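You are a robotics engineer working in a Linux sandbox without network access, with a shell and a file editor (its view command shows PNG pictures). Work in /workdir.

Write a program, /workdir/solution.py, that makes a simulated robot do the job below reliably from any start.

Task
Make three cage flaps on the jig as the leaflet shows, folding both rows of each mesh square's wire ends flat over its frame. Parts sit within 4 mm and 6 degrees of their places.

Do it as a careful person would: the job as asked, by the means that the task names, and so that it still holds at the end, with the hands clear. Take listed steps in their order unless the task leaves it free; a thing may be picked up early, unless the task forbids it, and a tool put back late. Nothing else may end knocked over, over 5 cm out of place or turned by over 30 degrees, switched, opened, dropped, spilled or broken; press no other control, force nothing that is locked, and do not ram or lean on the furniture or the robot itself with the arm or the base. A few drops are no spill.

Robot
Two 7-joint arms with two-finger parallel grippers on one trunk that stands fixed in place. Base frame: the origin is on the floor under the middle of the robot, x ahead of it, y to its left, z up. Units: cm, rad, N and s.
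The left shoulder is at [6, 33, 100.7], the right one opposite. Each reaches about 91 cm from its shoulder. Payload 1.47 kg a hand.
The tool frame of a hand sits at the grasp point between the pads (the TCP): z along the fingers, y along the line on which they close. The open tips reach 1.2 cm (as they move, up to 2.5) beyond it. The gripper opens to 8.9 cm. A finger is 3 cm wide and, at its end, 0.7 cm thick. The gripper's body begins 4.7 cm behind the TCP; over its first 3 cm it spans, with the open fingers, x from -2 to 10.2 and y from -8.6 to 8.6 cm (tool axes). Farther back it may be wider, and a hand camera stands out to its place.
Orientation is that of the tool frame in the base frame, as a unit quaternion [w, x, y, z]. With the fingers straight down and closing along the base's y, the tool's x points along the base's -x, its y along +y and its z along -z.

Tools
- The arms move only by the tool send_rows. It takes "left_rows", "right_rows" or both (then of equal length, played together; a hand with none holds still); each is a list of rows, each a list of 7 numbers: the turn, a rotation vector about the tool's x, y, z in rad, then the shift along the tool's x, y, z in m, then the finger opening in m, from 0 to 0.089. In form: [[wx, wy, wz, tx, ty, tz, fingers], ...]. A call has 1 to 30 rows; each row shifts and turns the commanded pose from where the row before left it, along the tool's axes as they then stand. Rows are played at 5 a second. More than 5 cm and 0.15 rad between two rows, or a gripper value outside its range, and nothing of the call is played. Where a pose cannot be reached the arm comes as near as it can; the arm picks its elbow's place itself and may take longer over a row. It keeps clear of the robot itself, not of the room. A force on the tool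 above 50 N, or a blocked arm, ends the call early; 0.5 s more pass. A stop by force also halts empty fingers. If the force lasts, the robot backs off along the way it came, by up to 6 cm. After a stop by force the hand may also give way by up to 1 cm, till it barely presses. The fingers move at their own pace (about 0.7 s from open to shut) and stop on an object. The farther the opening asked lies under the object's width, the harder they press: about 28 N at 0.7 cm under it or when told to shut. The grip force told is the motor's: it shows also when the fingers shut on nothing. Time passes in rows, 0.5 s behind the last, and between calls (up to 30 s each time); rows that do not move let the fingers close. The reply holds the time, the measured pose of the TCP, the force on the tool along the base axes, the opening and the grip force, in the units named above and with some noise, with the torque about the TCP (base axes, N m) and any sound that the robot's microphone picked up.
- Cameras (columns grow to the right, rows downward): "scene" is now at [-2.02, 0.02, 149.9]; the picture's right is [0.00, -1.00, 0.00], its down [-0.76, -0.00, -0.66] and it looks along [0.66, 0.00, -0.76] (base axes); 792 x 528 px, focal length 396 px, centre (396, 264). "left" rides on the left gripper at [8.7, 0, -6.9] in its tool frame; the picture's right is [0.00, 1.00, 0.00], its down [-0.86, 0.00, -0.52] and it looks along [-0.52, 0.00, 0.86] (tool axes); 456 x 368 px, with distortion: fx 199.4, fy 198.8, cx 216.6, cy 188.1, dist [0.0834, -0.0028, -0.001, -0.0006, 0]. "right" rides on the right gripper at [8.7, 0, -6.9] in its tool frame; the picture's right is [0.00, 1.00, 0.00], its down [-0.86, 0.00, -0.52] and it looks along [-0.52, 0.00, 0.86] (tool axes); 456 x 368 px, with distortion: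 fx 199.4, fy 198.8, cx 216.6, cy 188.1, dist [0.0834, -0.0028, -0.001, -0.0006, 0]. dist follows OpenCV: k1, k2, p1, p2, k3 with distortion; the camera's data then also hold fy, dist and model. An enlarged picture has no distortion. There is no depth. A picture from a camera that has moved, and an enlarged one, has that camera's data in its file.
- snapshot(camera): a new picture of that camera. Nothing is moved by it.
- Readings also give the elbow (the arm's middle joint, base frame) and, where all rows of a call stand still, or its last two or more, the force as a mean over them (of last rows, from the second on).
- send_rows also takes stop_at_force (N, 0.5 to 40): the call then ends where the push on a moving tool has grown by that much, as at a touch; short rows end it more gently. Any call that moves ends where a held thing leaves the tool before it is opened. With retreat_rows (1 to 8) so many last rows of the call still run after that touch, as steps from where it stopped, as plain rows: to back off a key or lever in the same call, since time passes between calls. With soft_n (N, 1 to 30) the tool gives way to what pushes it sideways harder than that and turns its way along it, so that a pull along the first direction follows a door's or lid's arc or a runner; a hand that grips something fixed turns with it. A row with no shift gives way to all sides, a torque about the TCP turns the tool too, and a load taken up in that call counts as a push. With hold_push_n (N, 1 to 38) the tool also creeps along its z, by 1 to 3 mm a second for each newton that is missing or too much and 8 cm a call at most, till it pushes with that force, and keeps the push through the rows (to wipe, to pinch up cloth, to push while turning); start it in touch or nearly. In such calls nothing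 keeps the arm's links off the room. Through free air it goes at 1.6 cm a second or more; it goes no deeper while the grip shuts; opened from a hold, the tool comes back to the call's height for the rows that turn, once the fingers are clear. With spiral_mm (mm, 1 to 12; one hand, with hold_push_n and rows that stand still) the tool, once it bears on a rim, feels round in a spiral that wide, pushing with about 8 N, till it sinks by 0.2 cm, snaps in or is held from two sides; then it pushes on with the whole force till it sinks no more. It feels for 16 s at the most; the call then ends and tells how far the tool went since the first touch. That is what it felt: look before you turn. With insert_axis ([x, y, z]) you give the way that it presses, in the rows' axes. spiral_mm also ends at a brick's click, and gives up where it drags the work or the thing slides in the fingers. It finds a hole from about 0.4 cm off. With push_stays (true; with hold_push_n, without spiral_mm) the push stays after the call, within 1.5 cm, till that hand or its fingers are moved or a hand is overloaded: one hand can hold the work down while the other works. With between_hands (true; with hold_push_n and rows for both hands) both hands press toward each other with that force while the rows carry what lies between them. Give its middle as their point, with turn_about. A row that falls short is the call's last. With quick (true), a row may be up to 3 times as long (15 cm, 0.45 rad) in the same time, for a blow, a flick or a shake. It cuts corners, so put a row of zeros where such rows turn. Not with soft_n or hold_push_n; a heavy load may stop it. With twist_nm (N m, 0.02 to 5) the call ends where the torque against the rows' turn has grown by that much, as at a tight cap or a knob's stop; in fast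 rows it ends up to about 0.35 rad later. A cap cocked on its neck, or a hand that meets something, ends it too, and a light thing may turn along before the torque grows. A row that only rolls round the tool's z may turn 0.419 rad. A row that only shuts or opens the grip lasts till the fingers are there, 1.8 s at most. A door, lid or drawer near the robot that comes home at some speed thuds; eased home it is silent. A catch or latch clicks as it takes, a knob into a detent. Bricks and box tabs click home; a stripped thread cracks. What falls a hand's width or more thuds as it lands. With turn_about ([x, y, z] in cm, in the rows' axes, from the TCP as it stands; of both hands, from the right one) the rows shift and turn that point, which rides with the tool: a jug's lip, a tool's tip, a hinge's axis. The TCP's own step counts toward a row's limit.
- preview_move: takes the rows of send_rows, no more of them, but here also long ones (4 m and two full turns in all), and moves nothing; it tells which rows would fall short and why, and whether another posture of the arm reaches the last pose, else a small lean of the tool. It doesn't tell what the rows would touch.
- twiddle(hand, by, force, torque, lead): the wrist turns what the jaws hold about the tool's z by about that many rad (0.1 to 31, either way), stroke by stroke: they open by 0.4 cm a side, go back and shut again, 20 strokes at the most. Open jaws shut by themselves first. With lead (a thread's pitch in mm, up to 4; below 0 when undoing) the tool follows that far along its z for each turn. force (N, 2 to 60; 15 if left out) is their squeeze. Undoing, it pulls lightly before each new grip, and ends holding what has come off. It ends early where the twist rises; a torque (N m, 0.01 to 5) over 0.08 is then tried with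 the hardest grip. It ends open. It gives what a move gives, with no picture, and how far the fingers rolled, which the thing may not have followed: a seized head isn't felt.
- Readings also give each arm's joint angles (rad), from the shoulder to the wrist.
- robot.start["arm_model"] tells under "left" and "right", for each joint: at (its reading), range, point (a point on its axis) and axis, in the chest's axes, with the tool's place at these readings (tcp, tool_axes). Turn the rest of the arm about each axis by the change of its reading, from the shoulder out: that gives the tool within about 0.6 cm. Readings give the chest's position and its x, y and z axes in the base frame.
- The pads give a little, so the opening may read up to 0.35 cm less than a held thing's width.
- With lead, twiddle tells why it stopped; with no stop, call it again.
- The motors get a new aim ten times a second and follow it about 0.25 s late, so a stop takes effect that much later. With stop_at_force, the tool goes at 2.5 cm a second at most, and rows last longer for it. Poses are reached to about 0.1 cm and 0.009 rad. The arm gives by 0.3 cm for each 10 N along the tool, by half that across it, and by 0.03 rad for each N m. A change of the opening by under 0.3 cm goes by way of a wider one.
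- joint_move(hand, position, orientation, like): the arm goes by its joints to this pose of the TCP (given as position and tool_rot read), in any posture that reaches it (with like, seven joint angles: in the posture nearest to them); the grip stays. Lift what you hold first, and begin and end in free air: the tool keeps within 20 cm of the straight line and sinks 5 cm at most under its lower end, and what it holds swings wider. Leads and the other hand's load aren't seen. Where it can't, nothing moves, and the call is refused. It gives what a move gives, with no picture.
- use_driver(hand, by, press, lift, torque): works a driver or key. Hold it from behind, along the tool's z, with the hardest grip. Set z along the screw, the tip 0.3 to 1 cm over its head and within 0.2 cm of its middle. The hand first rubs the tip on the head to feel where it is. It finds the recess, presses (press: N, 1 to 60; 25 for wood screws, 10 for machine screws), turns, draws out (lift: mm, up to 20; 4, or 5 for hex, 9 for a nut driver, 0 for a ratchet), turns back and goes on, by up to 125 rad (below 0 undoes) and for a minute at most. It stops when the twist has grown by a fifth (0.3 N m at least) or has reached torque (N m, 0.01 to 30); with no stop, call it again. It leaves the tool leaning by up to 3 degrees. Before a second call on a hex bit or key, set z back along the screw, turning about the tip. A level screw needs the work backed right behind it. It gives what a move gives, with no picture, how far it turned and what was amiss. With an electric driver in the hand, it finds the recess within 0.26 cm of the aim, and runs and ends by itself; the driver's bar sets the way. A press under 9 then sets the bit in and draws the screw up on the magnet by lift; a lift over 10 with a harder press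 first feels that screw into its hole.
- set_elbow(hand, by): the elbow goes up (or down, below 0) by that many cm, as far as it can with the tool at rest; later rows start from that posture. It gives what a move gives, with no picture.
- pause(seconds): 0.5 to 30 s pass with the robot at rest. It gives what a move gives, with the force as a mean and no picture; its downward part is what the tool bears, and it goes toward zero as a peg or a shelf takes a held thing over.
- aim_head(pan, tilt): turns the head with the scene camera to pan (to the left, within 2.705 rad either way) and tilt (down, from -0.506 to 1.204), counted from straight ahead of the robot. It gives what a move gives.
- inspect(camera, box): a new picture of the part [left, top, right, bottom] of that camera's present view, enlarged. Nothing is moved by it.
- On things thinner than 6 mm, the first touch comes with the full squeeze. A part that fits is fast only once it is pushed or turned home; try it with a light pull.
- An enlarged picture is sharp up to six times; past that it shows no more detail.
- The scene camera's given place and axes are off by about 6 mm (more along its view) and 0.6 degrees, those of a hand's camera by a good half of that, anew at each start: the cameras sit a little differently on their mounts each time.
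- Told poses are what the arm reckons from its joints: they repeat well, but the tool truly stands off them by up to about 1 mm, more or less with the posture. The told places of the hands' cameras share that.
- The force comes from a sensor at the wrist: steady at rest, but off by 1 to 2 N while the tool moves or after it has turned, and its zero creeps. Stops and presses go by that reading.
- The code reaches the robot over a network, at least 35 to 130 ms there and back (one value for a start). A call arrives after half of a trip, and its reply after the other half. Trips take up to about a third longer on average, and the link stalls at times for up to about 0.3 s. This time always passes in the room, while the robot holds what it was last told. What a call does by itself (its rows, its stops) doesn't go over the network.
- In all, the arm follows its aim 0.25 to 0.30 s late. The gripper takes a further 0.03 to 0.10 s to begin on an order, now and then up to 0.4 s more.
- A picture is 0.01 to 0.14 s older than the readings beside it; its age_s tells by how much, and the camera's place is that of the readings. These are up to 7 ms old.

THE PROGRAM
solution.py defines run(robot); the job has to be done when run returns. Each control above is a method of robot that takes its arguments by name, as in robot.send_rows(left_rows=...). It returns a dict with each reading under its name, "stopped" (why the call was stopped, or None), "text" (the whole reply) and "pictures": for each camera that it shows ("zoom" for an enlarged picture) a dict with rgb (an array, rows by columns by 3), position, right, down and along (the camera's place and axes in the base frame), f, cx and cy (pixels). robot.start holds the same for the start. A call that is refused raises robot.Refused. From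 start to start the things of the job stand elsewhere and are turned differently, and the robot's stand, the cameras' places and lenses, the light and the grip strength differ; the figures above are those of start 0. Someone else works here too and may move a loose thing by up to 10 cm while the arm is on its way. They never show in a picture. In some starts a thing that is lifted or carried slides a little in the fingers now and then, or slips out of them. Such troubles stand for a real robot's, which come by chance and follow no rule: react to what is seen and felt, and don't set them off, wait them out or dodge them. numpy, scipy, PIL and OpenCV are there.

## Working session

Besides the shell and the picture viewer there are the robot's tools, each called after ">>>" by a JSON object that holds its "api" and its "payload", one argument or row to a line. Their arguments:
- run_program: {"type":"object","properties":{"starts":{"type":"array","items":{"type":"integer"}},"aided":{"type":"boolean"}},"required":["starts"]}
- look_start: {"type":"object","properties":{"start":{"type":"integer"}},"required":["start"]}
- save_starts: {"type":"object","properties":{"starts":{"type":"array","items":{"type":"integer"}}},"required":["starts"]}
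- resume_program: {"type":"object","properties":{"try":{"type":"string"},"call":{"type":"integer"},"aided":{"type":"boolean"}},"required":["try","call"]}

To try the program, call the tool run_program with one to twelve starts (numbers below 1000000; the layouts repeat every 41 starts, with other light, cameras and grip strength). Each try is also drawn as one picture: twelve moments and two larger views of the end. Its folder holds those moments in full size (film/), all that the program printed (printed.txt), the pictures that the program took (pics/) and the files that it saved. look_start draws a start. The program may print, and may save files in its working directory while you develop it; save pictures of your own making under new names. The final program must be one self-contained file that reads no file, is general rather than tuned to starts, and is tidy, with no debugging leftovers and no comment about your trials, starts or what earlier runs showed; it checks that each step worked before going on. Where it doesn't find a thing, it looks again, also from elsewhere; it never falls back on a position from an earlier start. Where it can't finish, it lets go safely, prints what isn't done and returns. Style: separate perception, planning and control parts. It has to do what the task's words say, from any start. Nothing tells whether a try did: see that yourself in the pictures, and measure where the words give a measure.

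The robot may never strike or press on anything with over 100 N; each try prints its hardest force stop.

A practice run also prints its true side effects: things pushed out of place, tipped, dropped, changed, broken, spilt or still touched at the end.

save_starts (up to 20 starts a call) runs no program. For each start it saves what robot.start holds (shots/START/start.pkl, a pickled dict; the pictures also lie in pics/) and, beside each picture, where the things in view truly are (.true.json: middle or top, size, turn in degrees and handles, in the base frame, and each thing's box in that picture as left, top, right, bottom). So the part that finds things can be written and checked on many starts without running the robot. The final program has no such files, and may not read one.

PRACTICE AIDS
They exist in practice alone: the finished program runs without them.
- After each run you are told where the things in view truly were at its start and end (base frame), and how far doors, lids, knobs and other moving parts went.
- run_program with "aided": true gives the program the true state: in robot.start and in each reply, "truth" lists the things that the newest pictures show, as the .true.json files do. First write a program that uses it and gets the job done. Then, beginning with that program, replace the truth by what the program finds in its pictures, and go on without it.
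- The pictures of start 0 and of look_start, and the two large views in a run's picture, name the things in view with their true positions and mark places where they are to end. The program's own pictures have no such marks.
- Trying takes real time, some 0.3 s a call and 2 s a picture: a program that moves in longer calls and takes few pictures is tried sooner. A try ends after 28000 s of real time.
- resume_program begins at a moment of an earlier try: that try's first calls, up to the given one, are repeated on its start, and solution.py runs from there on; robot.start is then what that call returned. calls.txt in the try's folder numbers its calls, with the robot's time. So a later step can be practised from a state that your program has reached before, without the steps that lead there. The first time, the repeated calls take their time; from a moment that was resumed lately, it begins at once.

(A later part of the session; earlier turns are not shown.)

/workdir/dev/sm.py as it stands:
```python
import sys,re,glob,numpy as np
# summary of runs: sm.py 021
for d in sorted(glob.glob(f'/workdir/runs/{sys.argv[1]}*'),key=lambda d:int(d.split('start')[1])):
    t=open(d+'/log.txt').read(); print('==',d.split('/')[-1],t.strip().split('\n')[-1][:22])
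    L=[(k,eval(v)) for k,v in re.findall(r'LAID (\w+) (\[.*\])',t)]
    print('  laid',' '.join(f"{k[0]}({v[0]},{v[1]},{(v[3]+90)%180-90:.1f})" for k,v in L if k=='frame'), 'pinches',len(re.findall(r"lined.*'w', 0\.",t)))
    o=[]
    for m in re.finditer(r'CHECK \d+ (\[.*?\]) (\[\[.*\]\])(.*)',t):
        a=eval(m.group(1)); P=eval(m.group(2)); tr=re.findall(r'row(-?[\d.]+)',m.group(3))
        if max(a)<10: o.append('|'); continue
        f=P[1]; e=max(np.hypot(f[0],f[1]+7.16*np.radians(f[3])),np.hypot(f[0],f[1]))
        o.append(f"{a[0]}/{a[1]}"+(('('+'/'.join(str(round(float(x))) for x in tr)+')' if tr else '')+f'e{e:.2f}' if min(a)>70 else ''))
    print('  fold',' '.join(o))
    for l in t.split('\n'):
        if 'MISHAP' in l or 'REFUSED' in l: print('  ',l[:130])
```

```bash
cd /workdir; python3 dev/sm.py 022
```

```text
== 022_start9 [299 364] cpu 11.24359
  laid f(0.07,-0.08,-0.3) f(0.06,-0.03,-0.0) f(0.04,-0.04,-0.5) pinches 0
  fold | 54/66 102/99e0.14 | 48/63 99/96e0.18 | 66/60 102/93e0.24 99/99e0.19 102/99e0.15
   [70 79] MISHAP in line_up the mesh is no longer where it was
== 022_start10 [292 352] cpu 9.325106
  laid f(0.05,-0.03,-0.1) f(0.1,0.01,-0.1) f(-0.23,-0.0,-0.9) pinches 1
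  fold | 48/63 96/96e0.28 | 42/57 87/96e0.13 | 54/48 99/96e0.23 87/96e0.13 96/96e0.27
== 022_start11 [111 141] cpu 15.19302
  laid  pinches 1
  fold 
   [64 74] MISHAP in line_up stopped (right hand): the arm was blocked (forearm on something outside); the commanded pose is now the 
   [65 77] MISHAP in sweep stopped (right hand): the arm was blocked (forearm on something outside); the commanded pose is now the me
   [66 79] MISHAP in line_up stopped (right hand): the arm was blocked (forearm on something outside); the commanded pose is now the 
   [71 86] MISHAP in line_up stopped (right hand): the arm was blocked (forearm on something outside); the commanded pose is now the 
   [76 92] MISHAP in line_up stopped (right hand): the arm was blocked (forearm on something outside); the commanded pose is now the 
   [81 99] MISHAP in line_up stopped (right hand): the arm was blocked (forearm on something outside); the commanded pose is now the 
   [86 105] MISHAP in line_up stopped (right hand): the arm was blocked (forearm on something outside); the commanded pose is now the
   [91 112] MISHAP in line_up stopped (right hand): the arm was blocked (forearm on something outside); the commanded pose is now the
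   [96 120] MISHAP in line_up stopped (right hand): the arm was blocked (forearm on something outside); the commanded pose is now the
   [101 127] MISHAP in line_up stopped (right hand): the arm was blocked (forearm on something outside); the commanded pose is now th
   [106 134] MISHAP in line_up stopped (right hand): the arm was blocked (forearm on something outside); the commanded pose is now th
== 022_start12 [289 366] cpu 9.779155
  laid f(0.1,-0.06,0.0) f(0.09,-0.05,-0.2) f(0.06,0.01,-0.1) pinches 1
  fold | 33/60 90/99e0.07 | 51/42 96/93e0.09 | 51/48 99/93e0.17 96/93e0.09 90/96e0.08
== 022_start13 [297 348] cpu 9.682371
  laid f(0.06,-0.01,0.3) f(0.06,-0.02,-0.3) f(0.08,0.04,0.5) pinches 1
  fold | 60/66 96/99e0.19 | 60/57 96/90e0.20 | 60/60 99/96e0.25 96/90e0.19 96/99e0.19
== 022_start14 [292 348] cpu 9.340291
  laid f(0.09,-0.08,-0.1) f(0.06,-0.03,-0.2) f(0.07,-0.09,-0.1) pinches 1
  fold | 39/51 99/93e0.08 | 36/57 96/99e0.11 | 57/42 99/93e0.21 96/99e0.12 99/93e0.08
== 022_start15 [285 342] cpu 9.903026
  laid f(0.08,0.0,-0.3) f(0.14,-0.04,0.2) f(0.02,-0.0,0.2) pinches 1
  fold | 54/57 96/99e0.18 | 60/45 99/93e0.25 | 45/51 99/90e0.20 99/93e0.24 96/99e0.18
== 022_start16 [295 386] cpu 9.279782
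  laid f(0.02,0.04,-0.3) f(0.04,0.02,-0.6) f(0.09,-0.06,-0.3) pinches 2
  fold | 72/36 99/99e0.16 | 60/48 96/102e0.19 | 54/51 96/90e0.15 99/102e0.20 99/99e0.16
```

```bash
cd /workdir; ls; ls src dev; wc -l src/*; ls -d */ | head -50
```

```text
__pycache__
dev
pics
runs
shots
solution.py
src
start0
dev:
ba.py
base.py
build.sh
ck.sh
e1.py
e10.py
e11.py
e2.py
e3.py
e4.py
e5.py
e6.py
e7.py
e8.py
e9.py
ed.py
few.py
hooks.py
layouts.pkl
lg.sh
lib.py
mont.py
mounts.pkl
sm.py
v.py
vis.py
x0.py
x1.py
x2.py

src:
p1_drawings.py
p2_perception.py
p3_planning.py
p4_control.py
p5_job.py
  153 src/p1_drawings.py
  336 src/p2_perception.py
  214 src/p3_planning.py
  160 src/p4_control.py
  439 src/p5_job.py
 1302 total
__pycache__/
dev/
pics/
runs/
shots/
src/
start0/
```

```bash
cd /workdir; cat src/p1_drawings.py src/p3_planning.py
```

```text
"""Makes three cage flaps on the jig: meshes over the pegs, frames on the meshes, then both
rows of wire ends of every mesh folded flat over its frame.

The file has five parts: drawings, perception, planning, control and the job itself.
Lengths are in cm and angles in degrees. A pose is a 4 x 4 matrix.
"""
import functools
import itertools
from dataclasses import dataclass, field

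import cv2
import numpy as np
from numpy.linalg import inv, norm
from scipy import fft, ndimage
from scipy.spatial.transform import Rotation


# ======================================================================================
# Geometry helpers
# ======================================================================================

def pose(x=0.0, y=0.0, z=0.0, yaw=0.0, pitch=0.0, roll=0.0):
    return join([x, y, z], Rotation.from_euler("ZYX", [yaw, pitch, roll], degrees=True).as_matrix())


def join(position, axes):
    result = np.eye(4)
    result[:3, :3], result[:3, 3] = axes, position
    return result


def apply(place, points):
    return np.asarray(points, float) @ place[:3, :3].T + place[:3, 3]


def shifted(place, step):
    return join(place[:3, 3] + step, place[:3, :3])


def raised(place, height):
    return shifted(place, [0, 0, height])


def yaw_of(place):
    return np.degrees(np.arctan2(place[1, 0], place[0, 0]))


def tilt_of(place):
    return np.degrees(np.arccos(min(1.0, abs(place[2, 2]))))


def turn_between(start, end):
    """The rotation vector (rad, base axes) that takes one pose's axes to the other's."""
    return Rotation.from_matrix(end[:3, :3] @ start[:3, :3].T).as_rotvec()


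def apart(one, other):
    """The distance and the angle between two poses."""
    return norm(one[:3, 3] - other[:3, 3]), np.degrees(norm(turn_between(one, other)))


def unit(vectors):
    return vectors / np.maximum(norm(vectors, axis=-1, keepdims=True), 1e-12)


def wrap(angle):
    return (angle + 180) % 360 - 180


def spread(lines, step):
    """Points about `step` apart along polylines, and the direction of the line at each."""
    points, directions = [], []
    for line in lines:
        line = np.asarray(line, float)
        for a, b in zip(line, line[1:]):
            count = max(1, round(norm(b - a) / step))
            points += [a + (b - a) * (i + 0.5) / count for i in range(count)]
            directions += [b - a] * count
    return np.array(points), unit(np.array(directions))


def corners(*spans):
    return np.array(list(itertools.product(*spans)), float)


# ======================================================================================
# Drawings: the shapes of the parts, the work board and the hand
# ======================================================================================
# A station is one block of the jig. Its origin is on the block's top between the two big
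# pegs, x points to the back rail, y to the left. Both parts are drawn as they lie on it.

SIDES = (1, -1)
MESH_PITCH = 1.26
MESH_LINES = (np.arange(6) - 2.5) * MESH_PITCH
MESH_WIRE, FRAME_WIRE = 0.06, 0.11          # radii
ROW_Y, ROW_KNEE, PRONG = 3.6, 0.5, 0.8      # a row's place, where it bends, its length above that
LEG_Y = 3.33
FRAME_SEAT = 0.3                            # height of the frame's wire over the block

MESH_GRID = ([[(x, y, 0.13) for x in (-4, *MESH_LINES, 4)] for y in MESH_LINES]
             + [[(x, y, 0.06) for y in MESH_LINES] for x in MESH_LINES])
HALF_U = [(-5.74, 0), (-5.66, 0.9), (-5.46, 2.05), (-5.1, 2.75), (-4.6, 3.15), (-4.0, LEG_Y), (3.85, LEG_Y)]
SHORT_TAIL, LONG_TAIL = [(7.6, -6.2)], [(5.6, 4.73), (20.05, 6.76)]
FRAME_MIDDLE = (7.16, 0.28, 0)
FRAME_LINE = [(x, y, 0) for x, y in SHORT_TAIL + [(x, -y) for x, y in HALF_U[:0:-1]] + HALF_U + LONG_TAIL]


def row_lines(side, angle, start=0.0):
    """The six wire ends of one row, folded inward by `angle`."""
    way = np.array([0, -side * np.sin(np.radians(angle)), np.cos(np.radians(angle))])
    return [[(x, side * ROW_Y, ROW_KNEE) + way * k for k in (start, PRONG)] for x in MESH_LINES]


def post(x, radius, shoulder, top_radius, top):
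    """The corners of a round peg with a pointed top."""
    turns = np.linspace(0, 2 * np.pi, 16, endpoint=False)
    return np.array([(x + r * np.cos(t), r * np.sin(t), z) for t in turns
                     for r, z in ((radius, 0), (radius, shoulder), (top_radius, top))])


BLOCK = corners((-7.02, 4.24), (-3.85, 3.85), (-1.8, 0))
BLOCK_TOP = BLOCK[1::2]
POSTS = ([post(x, 0.447, 0.51, 0.18, 0.82) for x in (-2.52, 2.52)]
         + [post(x, 0.254, 0.55, 0.15, 0.8) for x in (-6.31, -5.15)])

# The bench's origin is on the work board under the middle station, with that station's axes.
STATIONS = [pose(0, y, 3.0) for y in (0, 12.5, -12.5)]
PLATE = corners((-7.98, 15.02), (-19.05, 20.45), (0, 1.2))
BACK_RAIL = corners((12.3, 13.6), (-10.2, 19.6), (1.2, 3.2))
TABLE_LEVEL, RACK_LEVEL = -1.2, 2.0
TABLE = corners((-15, 45), (-56.5, 80), (TABLE_LEVEL,))
FIXTURES = ([corners((-13.5, 40.5), (-44, 44), (0,)), PLATE, BACK_RAIL]
            + [corners(x, y, (1.2,)) for x in ((-9.3, -6), (13, 16.3)) for y in ((18.4, 21.8), (-20.4, -17))]
            + [corners((x - 0.45, x + 0.45), y, (RACK_LEVEL,))
               for x in (4.0, 9.4, 17.75) for y in ((32.2, 44.1), (-43.4, -20.1))]
            + [apply(station, solid) for station in STATIONS for solid in (BLOCK, *POSTS)])
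LEAFLET = [corners((21 + 0.73 * z, 41), (-17, 25.6), (z + 1,)) for z in range(27)]


def tip_reach(opening):
    """How far the finger tips reach beyond the TCP; the fingers swing on links."""
    return np.sqrt(5.5 ** 2 - (opening / 2 - 0.9) ** 2) - 3.004


def finger_solids(opening):
    """Convex solids, in the tool frame, that generously cover what a hand camera sees of its hand."""
    tip, pad = tip_reach(opening), opening / 2
    finger = [corners((-1.6, 1.6), (pad - 0.08, pad + 0.8), (tip + 0.05, tip - 4.5)),
              corners((-1.2, 1.2), (pad, pad + 1.3), (tip - 1.0, tip - 4.5)),
              np.r_[corners((-1.4, 1.4), (pad, pad + 1.7), (tip - 4.1, tip - 5.5)),
                    corners((-1.2, 1.2), (1.0, 5.6), (-5.0,))]]
    palm = corners((-2, 3.2), (-8.6, 8.6), (-4.6, -5.5))
    return [solid * [1, side, 1] for solid in finger for side in SIDES] + [palm]


# ======================================================================================
# Planning: which hand takes which part where, and how it holds it
# ======================================================================================

SHOULDERS = {"left": np.array([6, 33, 100.7]), "right": np.array([6, -33, 100.7])}
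WRIST_BACK, WRIST_ASIDE = 24.7, 7.6         # where the wrist's centre is, from the TCP
LEAST_STRETCH, EASY_STRETCH, MOST_STRETCH = 16, 59, 63.8
CARRY_LEVEL, TRAVEL_LEVEL = 5.6, 11         # over the board: a carried part, the TCP on long moves


@dataclass(eq=False)
class Part:
    kind: str
    place: np.ndarray
    failed: list = field(default_factory=list)      # grasps that did not work on it

    def wires(self):
        crests = [[(x, side * ROW_Y, ROW_KNEE + PRONG) for x in (-3.3, 3.3)] for side in SIDES]
        return apply(self.place, spread(MESH_GRID + crests if self.kind == "mesh" else [FRAME_LINE], 0.1)[0])


@dataclass(eq=False)
class Station:
    place: np.ndarray
    parts: dict = field(default_factory=dict)       # what is seated on it, by kind
    folded: bool = False

    def __post_init__(self):
        self.hand = nearest_hand(self.place[:3, 3])     # the hand that checks and folds here


@dataclass(eq=False)
class Grasp:
    """Where the tool is, in the part's frame, as it shuts (`taken`) and afterwards (`held`)."""
    taken: np.ndarray
    held: np.ndarray
    width: float
    gape: float
    squeeze: float
    cost: float

    @property
    def is_pinch(self):
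        return self.width < 1


@dataclass(eq=False)
class Transfer:
    part: Part
    station: Station
    hand: str
    grasp: Grasp
    seat: np.ndarray        # the part's pose on the station
    cost: float
    in_hand: np.ndarray = None      # the part's pose in the tool frame, once it is held


def hand_pose(x, y, z, yaw=0.0, lean=0.0):
    """Fingers down and the camera toward `yaw`; `lean` swings the finger tips that way."""
    return pose(x, y, z, yaw, -lean, 180)


def grasps_at(spot, width, play, leans, rolls, cost):
    """Grasps with the lowest edge of the finger tips at `spot`, shutting along its y."""
    for flip, lean, roll in itertools.product((0, 180), leans, rolls):
        tool = hand_pose(0, 0, 1.5 * abs(np.sin(np.radians(lean))), flip, lean) @ pose(z=-tip_reach(width))
        yield Grasp(spot @ pose(z=abs(roll) / 50, roll=roll) @ tool, spot @ tool, width, width + play,
                    max(0.0, width - 0.47), cost + abs(lean) / 25 + abs(roll) / 8)


def mesh_grasps():
    """Across both rows, else pinching one row. Such a pinch may roll outward: the mesh tips up."""
    leans = (0, 10, 20, 30, -10, -20)
    for x in (0, -MESH_PITCH, MESH_PITCH, -2 * MESH_PITCH, 2 * MESH_PITCH):
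        yield from grasps_at(pose(x, 0, 0.15), 7.35, 0.95, leans, [0], x * x / 4)
        for side in SIDES:
            yield from grasps_at(pose(x, side * ROW_Y, 0.4), 0.1, 1.2, leans,
                                 -side * np.array([0, 8, 16]), 1.5 + x * x / 4)


def frame_grasps():
    """Across both legs, else pinching the long tail or a leg."""
    leans = (0, 10, 20, 30, 38, 45, -10)
    root, end = np.array(LONG_TAIL)
    way = unit(end - root)
    for depth, cost in ((0.45, 0), (0.2, 2.5)):
        for x in (-2.2, -1.4, -0.7, -0.25, 0.8, 2.0):
            yield from grasps_at(pose(x, 0, -depth), 6.88, 1.1, leans, [0], cost + abs(x) / 4)
            for side in SIDES:
                yield from grasps_at(pose(x, side * LEG_Y, -depth), 0.22, 1.3, leans[:3], [0], cost + 7 - side)
        for along in (1.7, 3.5):
            spot = pose(*(root + along * way), -depth, np.degrees(np.arctan2(way[1], way[0])))
            yield from grasps_at(spot, 0.22, 1.3, leans[:4], [0], cost + 5 + along / 4)


GRASPS = {"mesh": list(mesh_grasps()), "frame": list(frame_grasps())}
SEATS = {"mesh": [pose(), pose(yaw=180)], "frame": [pose(z=FRAME_SEAT)]}


def nearest_hand(point):
    return min(SHOULDERS, key=lambda hand: norm(SHOULDERS[hand] - point))


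def posture(hand, tool):
    """The arm's stretch from shoulder to wrist, its heading, and the wrist's roll from straight."""
    line = apply(tool, [0, 0, -WRIST_BACK]) - SHOULDERS[hand]
    x, y, z = line @ tool[:3, :3]
    return np.hypot(np.hypot(x, y) - WRIST_ASIDE, z), *np.degrees(np.arctan2([line[1], y], [line[0], x]))


def strain(hand, tool):
    """A cost for holding the tool there; infinite out of reach."""
    stretch, _, roll = posture(hand, tool)
    if not LEAST_STRETCH < stretch < MOST_STRETCH or abs(roll) > 125:
        return np.inf
    return 0.25 * max(0, stretch - EASY_STRETCH) + (roll / 120) ** 2


def within_reach(hand, tool):
    """The pose, drawn toward the shoulder as far as needed."""
    while posture(hand, tool)[0] > MOST_STRETCH:
        tool = shifted(tool, 0.2 * unit(SHOULDERS[hand] - apply(tool, [0, 0, -WRIST_BACK])))
    return tool


@functools.cache
def hand_points(opening):
    """Points on the lower surface of the hand, in the tool frame."""
    tip, pad = tip_reach(opening), opening / 2
    width = np.linspace(-1.5, 1.5, 13)
    half = np.r_[corners(width, pad + np.linspace(0, 0.7, 4), [tip]),
                 corners(width, [pad + 1.0, pad + 1.3], [tip - 0.6]),
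                 corners((-1.5, 1.5), pad + np.linspace(0, 0.7, 3), tip - np.arange(0.3, 3, 0.4)),
                 corners(width[::3], [pad + 1.3, pad + 2.2], [tip - 4.0]),
                 corners((-2, 0, 2), np.linspace(0, 8.6, 12), [-4.7]),
                 corners(np.linspace(2, 11, 12), (0, 1.2, 2.4), [-4.9]),
                 corners((-5.5, 5.5), (0, 3, 6), (-9, -15, -22))]
    return np.r_[half, half * [1, -1, 1]]


class Terrain:
    """A height map of the bench with parts on it, to tell how much room the hand has."""
    CELL, CORNER, SHAPE = 0.1, np.array([-30, -70]), (750, 1500)

    def __init__(self, bench, parts, margin):
        self.to_bench = inv(bench)
        heights = np.full(self.SHAPE, TABLE_LEVEL, np.float32)
        heights[:, :self.cells(TABLE)[1].min()] = 99            # a wall stands at the table's end
        for solid in FIXTURES + LEAFLET:
            area = tuple(slice(span.min(), span.max() + 1) for span in self.cells(solid))
            heights[area] = np.maximum(heights[area], solid[:, 2].max())
        for part in parts:
            points = apply(self.to_bench, part.wires())
            np.maximum.at(heights, self.cells(points), points[:, 2] + FRAME_WIRE + margin)
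        self.tight, self.roomy = (cv2.dilate(heights, cv2.getStructuringElement(cv2.MORPH_ELLIPSE, (n, n)))
                                  for n in (5, 11))

    def cells(self, points):
        index = np.rint((points[:, :2] - self.CORNER) / self.CELL).astype(int)
        return tuple(np.clip(index, 0, np.subtract(self.SHAPE, 1)).T)

    def gap(self, points, roomy=False):
        """How far the lowest of the points is over what lies under it."""
        points = apply(self.to_bench, points)
        return (points[:, 2] - (self.roomy if roomy else self.tight)[self.cells(points)]).min()

    def room(self, tool, *openings, roomy=False):
        return min(self.gap(apply(tool, hand_points(opening)), roomy) for opening in openings)


def plan_transfers(part, stations, terrain, hands=tuple(SHOULDERS)):
    """The best transfer of a part to each of the stations that it can be brought to."""
    best = {}
    for grasp in GRASPS[part.kind]:
        tool = part.place @ grasp.taken
        able = {hand: max(strain(hand, tool), strain(hand, raised(tool, 2))) for hand in hands}
        if min(able.values()) == np.inf or terrain.room(tool, grasp.gape, grasp.width) < -0.25:
            continue
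        cramped = terrain.room(tool, grasp.gape, grasp.width, roomy=True) < -0.25
        doubt = sum(abs(grasp.width - other.width) < 1 and apart(grasp.taken, other.taken)[0] < 3
                    for other in part.failed) + part.failed.count(grasp)
        for hand, station, seat in itertools.product(hands, stations, SEATS[part.kind]):
            cost = (grasp.cost + 1.2 * cramped + doubt + min(apart(part.place, station.place)[0], 10) / 8
                    + able[hand] + strain(hand, raised(station.place @ seat @ grasp.held, 3)))
            if cost < (best[station].cost if station in best else np.inf):
                best[station] = Transfer(part, station, hand, grasp, seat, cost)
    return best


def choose_transfer(options, stations, bench):
    """Pairs parts with stations at the least total cost and gives the transfer to make first:
    a part that lies on the jig, else the one for the middle station."""
    slots = list(stations) + [None] * len(options)
    pairings = [[plans[station] for plans, station in zip(options, order) if station in plans]
                for order in itertools.permutations(slots, len(options))]
    chosen = min(pairings, key=lambda pairing: sum(transfer.cost - 100 for transfer in pairing))
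    return min(chosen, key=lambda t: (not lies_on_jig(t.part, bench), stations.index(t.station)), default=None)


def lies_on_jig(part, bench):
    x, y, _ = apply(inv(bench), part.place[:3, 3])
    return abs(y) < 21 and -11 < x < 15


def viewpoint(hand, target, distance, terrain):
    """A free pose from which the hand's camera looks down on a point."""
    way = target - SHOULDERS[hand]
    tool = hand_pose(*target, np.degrees(np.arctan2(way[1], way[0])), 25)
    tool = within_reach(hand, raised(shifted(tool, -5 * unit(way * [1, 1, 0])), distance - 10))
    while terrain.room(tool, 8.9, roomy=True) < 3 and posture(hand, tool)[0] > LEAST_STRETCH + 2:
        tool = shifted(tool, -unit(way * [1, 1, 0]))
    return tool
```

```bash
cd /workdir; cat src/p4_control.py src/p5_job.py
```

```text
# ======================================================================================
# Control: cameras and arms
# ======================================================================================

WIDE_OPEN = 8.9


class Mishap(Exception):
    """A step went otherwise than planned; the job can go on after a new look."""


class Camera:
    """Takes enlarged pictures around given points."""

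    def __init__(self, robot, name):
        self.robot, self.name = robot, name
        self.data = robot.snapshot(camera=name)["pictures"][name]
        self.place = join(self.data["position"], np.transpose([self.data[k] for k in ("right", "down", "along")]))
        self.size = np.array(self.data["rgb"].shape[1::-1])

    def picture(self, points=None, place=None):
        low, high = np.zeros(2), self.size
        if points is not None:
            seen = apply(inv(self.place if place is None else place), points)
            pixels = seen[:, :2] / np.maximum(seen[:, 2:], 1) * self.data["f"] + [self.data["cx"], self.data["cy"]]
            half = self.size * np.clip((np.ptp(pixels, axis=0) / self.size).max(), 1 / 6, 1) / 2
            middle = np.clip((pixels.min(0) + pixels.max(0)) / 2, half, self.size - half)
            low, high = middle - half, middle + half
        return self.robot.inspect(camera=self.name, box=np.r_[low, high].round().tolist())["pictures"]["zoom"]


class Arm:
    """One arm. `aim` is its commanded pose, `tool` its measured one."""

    def __init__(self, robot, hand):
        self.robot, self.hand = robot, hand
        self.read(robot.pause(seconds=0.5))
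        self.aim, self.asked = self.tool, min(self.opening, WIDE_OPEN)
        self.camera = Camera(robot, hand)
        self.mount = inv(self.tool) @ self.camera.place
        self.mount_error = None
        self.trail = []         # the way by which a held part has come

    def read(self, reply):
        w, *xyz = reply[self.hand + "_tool_rot"]
        self.tool = join(reply[self.hand + "_position"], Rotation.from_quat([*xyz, w]).as_matrix())
        self.opening = reply[self.hand + "_opening"]
        self.force = np.array(reply[self.hand + "_ft_force"])
        return reply["stopped"]

    def look(self, points):
        self.read(self.robot.pause(seconds=0.5))
        picture = self.camera.picture(points, self.tool @ self.mount)
        return View(picture, self.mount_error, [apply(self.tool, solid) for solid in finger_solids(self.opening)])

    def calibrate(self):
        """Finds how the camera sits on its mount; the fingers must be over something light."""
        self.grip(6.0)
        self.read(self.robot.pause(seconds=0.5))
        picture = self.camera.picture(corners((-2.5, 3), (-5, 5), (-0.5, 3)), self.mount)
        self.mount_error = mount_error(View(picture), self.tool, self.opening)

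    def swing(self, goal):
        """Goes by the joints, and ends with the elbow up and the wrist unwound."""
        _, heading, roll = np.radians(posture(self.hand, goal)) * (-1 if self.hand == "left" else 1)
        x, y, z, w = Rotation.from_matrix(goal[:3, :3]).as_quat().tolist()
        try:
            stopped = self.read(self.robot.joint_move(
                hand=self.hand, position=goal[:3, 3].tolist(), orientation=[w, x, y, z],
                like=[float(heading), 0.5, 0.0, 1.4, 0.0, 1.2, float(-roll)]))
        except self.robot.Refused:
            stopped = self.move(goal)
        self.aim = self.tool if stopped else goal
        if stopped:
            raise Mishap(stopped)

    def play(self, steps, **options):
        """Sends (pose, opening) steps as one call. Gives why it was stopped, or None."""
        rows, start = [], self.aim
        for goal, opening in steps:
            change, start = inv(start) @ goal, goal
            rows.append(np.r_[Rotation.from_matrix(change[:3, :3]).as_rotvec(),
                              change[:3, 3] / 100, min(opening / 100, 0.089)].tolist())
        stopped = self.read(self.robot.send_rows(**{self.hand + "_rows": rows}, **options))
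        self.aim, self.asked = self.tool if stopped else goal, opening
        return stopped

    def move(self, goal, pace=3.0, touch=None):
        """Goes straight, `pace` cm a row. With `touch` (N) it ends at a contact and says so."""
        for _ in range(4):
            start, way, turn = self.aim, (goal - self.aim)[:3, 3], turn_between(self.aim, goal)
            count = int(np.clip(np.ceil(max(norm(way) / pace, norm(turn) / 0.12)), 1, 29))
            shares = np.arange(1, count + 1) / count
            if norm(way) / count > 0.5:         # a short last row brings the arm closer to its goal
                shares = np.r_[shares * (1 - 0.25 / norm(way)), 1]
            steps = [(join(start[:3, 3] + k * way, Rotation.from_rotvec(k * turn).as_matrix() @ start[:3, :3]),
                      self.asked) for k in shares]
            stopped = self.play(steps, **({"stop_at_force": touch} if touch else {}))
            if not stopped and apart(self.tool, goal)[0] > 2.5:
                raise Mishap("the arm falls short of its goal")
            if not stopped:
                return False
            if "held thing" not in stopped and touch:
                return True
            if "held thing" not in stopped or self.trail:
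                break
        raise Mishap(stopped)

    def settle(self, goal, pace=2.0):
        """Goes to a pose in free air and makes sure that the tool is there."""
        self.move(goal, pace)
        for _ in range(2):
            distance, angle = apart(self.tool, goal)
            if distance < 0.13 and angle < 0.7:
                return
            self.aim = self.tool
            self.play([(raised(goal, 0.3), self.asked), (goal, self.asked)])
        if apart(self.tool, goal)[0] > 0.35:
            raise Mishap("the arm falls short of its goal")

    def grip(self, opening):
        for _ in range(2):
            if not self.play([(self.aim, opening)] * 2):
                return

    def feels_something(self):
        return self.opening > self.asked + 0.05

    def holds(self, width):
        return -min(0.35, 0.6 * width) < self.opening - width < 0.35


def bend_rows(arm, station, height):
    """Pinches both rows of wire ends at a height near their tips, which bends them half way."""
    tool = station @ hand_pose(0, 0, height + tip_reach(7.35))
    arm.asked = 8.1
    arm.move(raised(tool, 1.0))
    arm.settle(tool, 1.0)
    arm.play([(arm.aim, opening) for opening in (7.0, 6.6, 6.2, 5.85, 5.5)])
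    arm.move(raised(tool, 1.3))


def press_row(arm, mesh, side, angle, depth):
    """Presses a half bent row flat with the shut finger tips. The arm is springy: aiming `depth`
    under the block's top gives the push, and aiming inward keeps the tips from sliding off."""
    def tool(y, height):
        return mesh @ hand_pose(0, side * y, height + tip_reach(0))

    _, y, height = row_lines(1, angle)[0][1] + [0, -0.05, MESH_WIRE]
    arm.move(tool(y, 1.9))
    if arm.asked:
        arm.grip(0)
    arm.settle(tool(y, height + 0.2))
    stroke = [(y, height + 0.2), (y - 0.1, height - 0.3), (2.45, height - 0.75), (2.45, -depth)]
    way = [*spread([stroke], 0.2)[0], *stroke[-1:] * 5, (2.7, 0), (2.85, 0.5), (2.85, 1.1), (2.85, 1.9)]
    stopped = arm.play([(tool(*point), 0) for point in way])
    if stopped:
        raise Mishap(stopped)


# ======================================================================================
# The job
# ======================================================================================

MOST_MISHAPS = 25
FLAT = 87           # a row folded this far lies flat on the frame
EXTENT = {"mesh": corners((-4.5, 4.5), (-4.5, 4.5), (0, 1)), "frame": corners((-6.5, 8), (-6, 6), (0,))}
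HOVER = {"mesh": 1.15, "frame": 1.45}       # heights over the seat that clear pegs and wire ends
PLAY = {"mesh": 0.1, "frame": 0.05}          # how well a part must be lined up with its seat
SHORTFALL = {"mesh": 0.5, "frame": 0.3}     # how far over a planned grasp the fingers still get a hold
ROW_ENDS = corners(MESH_LINES[::5], (-ROW_Y, ROW_Y), [0])
AREAS = [(4, 38), (4, -36), (3, 0)]         # the middles of the bench's left, right and centre


class GiveUp(Exception):
    """The job cannot be finished."""


class Job:
    def __init__(self, robot):
        self.robot = robot
        self.arms = {hand: Arm(robot, hand) for hand in SHOULDERS}
        self.bench, self.stations, self.loose = None, [], []
        self.mishaps = 0

    # ---- getting about ---------------------------------------------------------------

    def parts(self):
        return self.loose + [part for station in self.stations for part in station.parts.values()]

    def terrain(self, without=None, margin=0.45):
        return Terrain(self.bench, [part for part in self.parts() if part is not without], margin)

    def aside(self):
        """A small step that changes with every mishap, so that no failed look is merely repeated."""
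        return pose(-(self.mishaps % 2), (0, 0.8, -0.8)[self.mishaps % 3])

    def at_least(self, place, level):
        return raised(place, max(0.0, self.bench[2, 3] + level - place[2, 3]))

    def rise(self, arm):
        if self.bench is not None and arm.aim[2, 3] < self.bench[2, 3] + TRAVEL_LEVEL - 1:
            arm.move(within_reach(arm.hand, self.at_least(arm.aim, TRAVEL_LEVEL)))

    def park(self, *arms):
        """Takes hands out of each other's way and out of the head camera's sight of the bench."""
        for arm in arms:
            rest = hand_pose(*(SHOULDERS[arm.hand] + [26, 0, 17]))
            if apart(arm.aim, rest)[0] > 1:
                self.rise(arm)
                arm.swing(rest)

    def bring(self, hand, goal):
        """Brings an empty hand to a pose in free air, by way of the travel level."""
        arm = self.arms[hand]
        self.park(*(other for other in self.arms.values() if other is not arm))
        distance, angle = apart(arm.aim, goal)
        if distance > 3 or angle > 10:
            self.rise(arm)
            arm.swing(within_reach(hand, self.at_least(goal, TRAVEL_LEVEL)))
        if apart(arm.aim, goal)[0] > 0.01:
            arm.move(goal)
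        return arm

    # ---- finding things --------------------------------------------------------------

    def find_bench(self):
        """The head camera and the bench as it sees it; the head turns if the jig is not in view."""
        self.park(*self.arms.values())
        for pan in (None, 0.0, -0.7, 0.7, -1.3, 1.3):
            if pan is not None:
                self.robot.aim_head(pan=pan, tilt=0.85)
            head = Camera(self.robot, "scene")
            guess = guess_bench(View(head.picture()))
            if guess is not None:
                view = View(head.picture(apply(guess, 1.25 * PLATE)))
                match = fit(view, jig_drawing, guess, 1.2, (4, 4, 4, 0, 0, 4), 0.18)
                if match.found > 130:
                    return head, match.place
        raise GiveUp("the jig was not found")

    def set_up(self):
        """Finds the bench, and measures it closely with each hand that can work on it."""
        self.bench = self.find_bench()[1]
        seen = []
        for drawn in STATIONS[1:]:
            station = Station(self.bench @ drawn)
            self.measure(station, 6.0, 1.6)
            seen.append(station.place)
            self.bench = station.place @ inv(drawn)
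        across = (seen[0] - seen[1])[:3, 3]
        self.bench = pose(*(seen[0] + seen[1])[:3, 3] / 2,
                          np.degrees(np.arctan2(-across[0], across[1]))) @ inv(STATIONS[0])
        self.stations = [Station(self.bench @ drawn) for drawn in STATIONS]

    def ready(self, hand):
        """Calibrates a hand's camera over the light board, once."""
        arm = self.arms[hand]
        spots = [self.bench @ hand_pose(x, y, 11, 0, 25) for x in (-4, 0, -7) for y in (29, -29)]
        for spot in sorted(spots, key=lambda spot: strain(hand, spot) > 1):
            if arm.mount_error is not None:
                return
            self.bring(hand, within_reach(hand, spot)).calibrate()
        raise GiveUp(f"the {hand} camera does not show its fingers")

    def watch(self, arm, station, doubt=0.15):
        """Looks at a station from where the hand is, and corrects its pose and that of its mesh.
        Shut fingers may hide them; their last measured poses then stand."""
        view = arm.look(apply(station.place, corners((-8 - doubt, 6.5 + doubt), (-5 - doubt, 5 + doubt), (0, 2))))
        block = fit_station(view, pose(*station.place[:3, 3], yaw_of(station.place)), doubt)
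        if block is not None:
            station.place = block.place
        elif arm.opening > 3:
            raise Mishap("the jig's block does not show")
        if "mesh" in station.parts and arm.opening > 3:
            grid = fit(view, grid_drawing, station.place, 0.5)
            self.confirm(station, "mesh", grid if grid.share > 0.6 else None)
        return view

    def confirm(self, station, kind, match):
        """Takes a new sighting of a seated part; if it no longer sits there, it counts as loose."""
        part = station.parts[kind]
        if match is not None:
            part.place = match.place
        if match is None or not is_seated(part, station):
            self.loose.append(station.parts.pop(kind))
            station.folded = False
            raise Mishap(f"a {kind} has come off its place")

    def measure(self, station, height=4.2, doubt=0.15):
        """Looks at a station with an open, empty hand over it."""
        self.ready(station.hand)
        over = station.place @ self.aside() @ hand_pose(0.5, 0, height)
        arm = self.bring(station.hand, within_reach(station.hand, over))
        if arm.asked < WIDE_OPEN:
            arm.grip(WIDE_OPEN)
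        return self.watch(arm, station, doubt)

    def is_new(self, kind, place, but=None):
        return all(apart(place, part.place)[0] > 2 for part in self.parts() if part.kind == kind and part is not but)

    def missing(self, kind):
        return (sum(kind not in station.parts for station in self.stations)
                - sum(part.kind == kind for part in self.loose))

    def survey(self):
        """Lists the loose parts anew from the head camera."""
        head, seen_bench = self.find_bench()
        self.loose = []
        for x, y in AREAS:
            wanted = [kind for kind in SEATS if self.missing(kind) > 0]
            if wanted:
                view = View(head.picture(apply(seen_bench, corners((x - 22, x + 22), (y - 21, y + 21), [0]))))
            for kind in wanted:
                plane = seen_bench @ pose(x, y, 0 if kind == "mesh" else RACK_LEVEL + FRAME_WIRE)
                for match in find_parts(view, kind, [plane], 28, 5, (3, 3, 0, 0, 0, 20)):
                    place = self.bench @ inv(seen_bench) @ match.place
                    if self.is_new(kind, place):
                        self.loose.append(Part(kind, place))

    def sweep(self, kind, target, hand=None, but=None):
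        """Searches around a point with a hand camera for parts that may lie at any height or slant."""
        hand = hand or nearest_hand(target)
        self.ready(hand)
        centre = pose(*target[:2], self.bench[2, 3] + 1.5, yaw_of(self.bench))
        arm = self.bring(hand, viewpoint(hand, centre[:3, 3], 27, self.terrain()))
        arm.grip(WIDE_OPEN)
        view = arm.look(apply(centre, corners((-15, 15), (-15, 15), [0])))
        slants = [pose()] + [pose(yaw=a) @ pose(pitch=22) @ pose(yaw=-a) for a in range(0, 360, 60)]
        planes = [raised(centre, z) @ slant for z in (-2, 0, 2) for slant in slants]
        return [match.place for match in find_parts(view, kind, planes, 15, 6)
                if self.is_new(kind, match.place, but)]

    def seek(self, kind):
        """Looks everywhere for parts whose places are not known."""
        self.survey()
        for x, y in itertools.product((-3, 13), (30, -30, 10, -10, 48, -42)):
            if self.missing(kind) > 0:
                self.loose += [Part(kind, place) for place in self.sweep(kind, apply(self.bench, [x, y, 0]))]

    def find_again(self, part, hand):
        """Looks for a part near its last place, and forgets it if it is not there."""
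        places = self.sweep(part.kind, part.place[:3, 3], hand, part)
        if places:
            part.place = min(places, key=lambda place: apart(place, part.place)[0])
            self.book(part)
        else:
            self.loose.remove(part)

    def book(self, part):
        """Counts a loose part as laid if it sits on a station. Says if it does."""
        for station in self.stations:
            if part.kind not in station.parts and is_seated(part, station):
                self.loose.remove(part)
                station.parts[part.kind] = part
                return True
        return False

    def spot(self, arm, part, view=None):
        """Corrects the pose of a part that should be near its known place. Says if it is."""
        view = view or arm.look(apply(part.place, 1.3 * EXTENT[part.kind]))
        fit_part = fit_mesh if part.kind == "mesh" else fit_frame
        hidden = view.shows(part.wires()).mean() < 0.5
        match = fit_part(view, part.place, NEAR, 18) if hidden else fit_part(view, part.place)
        if match is None:
            planes = [raised(part.place, z) for z in (-2, -1, 0, 1)]
            match = next(iter(find_parts(view, part.kind, planes, 4, 2)), None)
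        if match is None or not self.is_new(part.kind, match.place, part):
            return False
        ways = [match.place @ inv(SEATS[part.kind][0]) @ seat for seat in SEATS[part.kind]]
        part.place = min(ways, key=lambda place: apart(place, part.place)[1])
        return True

    # ---- laying parts ----------------------------------------------------------------

    def next_transfer(self, kind):
        free = [station for station in self.stations if kind not in station.parts]
        options = [plan_transfers(part, free, self.terrain(part)) for part in self.loose if part.kind == kind]
        return choose_transfer(options, free, self.bench)

    def lay_next(self, kind):
        if self.missing(kind) > 0:
            self.seek(kind)
        plan = self.next_transfer(kind)
        if plan is None:
            raise GiveUp(f"no {kind} can be reached")
        self.ready(plan.hand)
        arm, part = self.arms[plan.hand], plan.part
        try:
            plan = self.line_up(arm, plan)
            self.pick(arm, plan)
            self.lay(arm, plan)
        except (Mishap, self.robot.Refused):
            self.let_go(arm)
            self.find_again(part, arm.hand)
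            raise

    def line_up(self, arm, plan):
        """Comes down over the part in stages, looking and planning anew at each."""
        part = plan.part
        self.bring(arm.hand, within_reach(arm.hand, self.at_least(raised(part.place @ plan.grasp.taken, 5), 8.5)))
        if arm.asked < WIDE_OPEN:
            arm.grip(WIDE_OPEN)
        for _ in range(4):
            if not self.spot(arm, part):
                raise Mishap(f"the {part.kind} is no longer where it was")
            goal = raised(part.place @ plan.grasp.taken, 2)
            distance, angle = apart(arm.tool, goal)
            if distance < 0.4 and angle < 3:
                return plan
            plan = plan_transfers(part, [plan.station], self.terrain(part), [arm.hand]).get(plan.station)
            if plan is None:
                raise Mishap(f"this hand cannot take the {part.kind} where it lies")
            goal = raised(part.place @ plan.grasp.taken, 2)
            if norm((goal - arm.aim)[:2, 3]) > 1.5 or apart(goal, arm.aim)[1] > 12:
                self.bring(arm.hand, within_reach(arm.hand, self.at_least(goal, 8.5)))
            arm.asked = plan.grasp.gape
            arm.settle(goal)
        raise Mishap(f"the hand does not come to rest over the {part.kind}")

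    def pick(self, arm, plan):
        part, grasp = plan.part, plan.grasp
        goal = part.place @ grasp.taken
        part.failed.append(grasp)
        if arm.move(goal, 0.3, touch=4) and apart(arm.tool, goal)[0] > SHORTFALL[part.kind]:
            raise Mishap(f"the fingers met something beside the {part.kind}")
        arm.grip(grasp.squeeze)
        if not arm.holds(grasp.width):
            raise Mishap(f"the fingers missed the {part.kind}")
        part.failed.pop()
        plan.in_hand = inv(grasp.held)
        part.place = arm.tool @ plan.in_hand

    def carry(self, arm, plan, goal, pace=2.0, touch=None):
        """Moves a held part to a pose, keeping track of where it was last."""
        arm.trail.append(arm.aim)
        try:
            return arm.move(within_reach(arm.hand, goal @ inv(plan.in_hand)), pace, touch)
        finally:
            plan.part.place = arm.tool @ plan.in_hand

    def check_hold(self, arm, plan, view=None):
        """Feels and sees that the part is still held, and how it now sits in the fingers."""
        if not (arm.holds(plan.grasp.width) and self.spot(arm, plan.part, None if plan.grasp.is_pinch else view)):
            raise Mishap(f"the {plan.part.kind} is not in the hand")
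        plan.in_hand = inv(arm.tool) @ plan.part.place

    def lay(self, arm, plan):
        part, station = plan.part, plan.station
        if self.carry(arm, plan, raised(part.place, 1.5), 0.5, touch=6):
            raise Mishap(f"the {part.kind} is caught on something")
        level = self.bench[2, 3] + CARRY_LEVEL
        self.carry(arm, plan, raised(part.place, max(0.5, level - part.wires()[:, 2].min())))
        self.check_hold(arm, plan)
        beyond = (inv(station.place) @ part.place)[0, 3]
        if part.kind == "frame" and beyond > 2:             # draws the long tail clear of the leaflet
            self.carry(arm, plan, shifted(part.place, -beyond * station.place[:3, 0]))
        self.carry(arm, plan, self.at_least(station.place @ plan.seat, CARRY_LEVEL))
        lowest = self.align(arm, plan)
        if lowest < HOVER[part.kind] - 0.15:
            self.carry(arm, plan, raised(seat_for(plan), lowest), 0.15, touch=2.5)
        arm.trail = []
        arm.grip(plan.grasp.width + 0.7)
        arm.move(within_reach(arm.hand, raised(arm.aim, 2.2)), 1.0)
        arm.grip(WIDE_OPEN)
        view = self.measure(station) if plan.grasp.is_pinch else self.watch(arm, station)
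        if not (self.spot(arm, part, view) and self.book(part)):
            raise Mishap(f"the {part.kind} did not drop into its place")

    def align(self, arm, plan):
        """Steers a held part to just over its seat by sight. Gives the least height over the
        seat that it can be lowered to before the fingers meet something."""
        part = plan.part
        terrain = self.terrain(part, 0.2)
        for attempt in range(7):
            self.check_hold(arm, plan, self.watch(arm, plan.station))
            seat = seat_for(plan)
            lowest = max(0.05, -terrain.room(seat @ inv(plan.in_hand), plan.grasp.width))
            goal = raised(seat, max(lowest, HOVER[part.kind]))
            misses = apply(part.place, ROW_ENDS) - apply(goal, ROW_ENDS)
            if norm(misses @ seat[:3, :3] * [0.6, 1, 0.35], axis=1).max() < PLAY[part.kind] + 0.015 * attempt:
                break
            arm.aim = arm.tool
            if attempt:
                self.carry(arm, plan, raised(goal, 0.3))
            self.carry(arm, plan, goal, 0.6)
        return lowest

    def let_go(self, arm):
        """Puts back whatever the hand still holds, and lifts the hand clear."""
        trail, arm.trail = arm.trail, []
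        if trail and arm.feels_something():
            for place in trail[:0:-1]:
                arm.move(place, 2.0)
            arm.move(raised(trail[0], 0.1), 0.3, touch=3)
        if arm.feels_something():
            arm.grip(min(WIDE_OPEN, arm.opening + 0.6))
        self.rise(arm)

    # ---- folding ---------------------------------------------------------------------

    def check(self, station):
        """Looks that both parts still sit on a station, and gives the angles of the two rows."""
        view = self.measure(station)
        self.confirm(station, "frame", fit_frame(view, raised(station.place, FRAME_SEAT)))
        angles = row_angles(view, station.parts["mesh"].place)
        if None in angles:
            raise Mishap("a row of wire ends does not show")
        return angles

    def fold(self, station):
        arm = self.arms[station.hand]
        for attempt in range(7):
            angles = self.check(station)
            if min(angles) >= FLAT - (3 if attempt > 3 else 0):
                station.folded = True
                return
            if min(angles) < 28:
                bend_rows(arm, station.place, min(1.05 + 0.08 * attempt, 1.25))
                continue
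            mesh = pose(*station.parts["mesh"].place[:2, 3], station.place[2, 3], yaw_of(station.place))
            for side, angle in zip(SIDES, angles):
                if angle < FLAT:
                    press_row(arm, mesh, side, angle, 0.5 + 0.12 * attempt)
        raise Mishap("a row of wire ends does not lie flat")

    # ---- the whole -------------------------------------------------------------------

    def step(self):
        """Does the next thing in the leaflet's order. Says if there was one."""
        if not self.stations:
            self.set_up()
        for kind in SEATS:
            if any(kind not in station.parts for station in self.stations):
                self.lay_next(kind)
                return True
        order = sorted(self.stations, key=lambda station: station.place[1, 3])
        for station in order:
            if not station.folded:
                self.fold(station)
                return True
        for station in order[-2::-1]:       # a last look at the flaps that were finished earlier
            station.folded = min(self.check(station)) >= FLAT - 3
        return not all(station.folded for station in order)

    def work(self):
        for self.mishaps in range(MOST_MISHAPS):
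            try:
                while self.step():
                    pass
                return
            except (Mishap, self.robot.Refused) as trouble:
                print("Trying again:", trouble)
        raise GiveUp("too many steps failed")

    def withdraw(self):
        for arm in self.arms.values():
            try:
                self.let_go(arm)
                self.park(arm)
            except (Mishap, self.robot.Refused) as trouble:
                print(f"The {arm.hand} hand did not get back to its rest:", trouble)

    def report(self):
        for name, station in itertools.zip_longest(("middle", "left", "right"), self.stations):
            undone = [f"{kind} not laid" for kind in SEATS if station is None or kind not in station.parts]
            if station is None or not station.folded:
                undone.append("rows not folded")
            print(f"The {name} flap:", ", ".join(undone) or "done")


def seat_for(plan):
    """Where the part is to be laid. A frame goes midway between the rows of its mesh, and a
    little far, since it creeps back as it drops and as the rows are pressed."""
    place = plan.station.place
    if plan.part.kind == "frame":
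        mesh = inv(place) @ plan.station.parts["mesh"].place
        place = place @ pose(0.12, mesh[1, 3], 0, wrap(2 * yaw_of(mesh)) / 2)
    return place @ plan.seat


def is_seated(part, station):
    """Whether the part lies flat on the station, with its origin and its middle in their places."""
    points = np.array([(0, 0, 0), FRAME_MIDDLE if part.kind == "frame" else (0, 0, 0)])
    return any(norm((apply(off, points) - points)[:, :2], axis=1).max() < 0.36
               and abs(off[2, 3]) < 0.2 and tilt_of(off) < 2.5 and abs(yaw_of(off)) < 4
               for off in (inv(station.place @ seat) @ part.place for seat in SEATS[part.kind]))


def run(robot):
    job = Job(robot)
    try:
        job.work()
    except GiveUp as reason:
        print("Not finished:", reason)
    job.withdraw()
    job.report()
```

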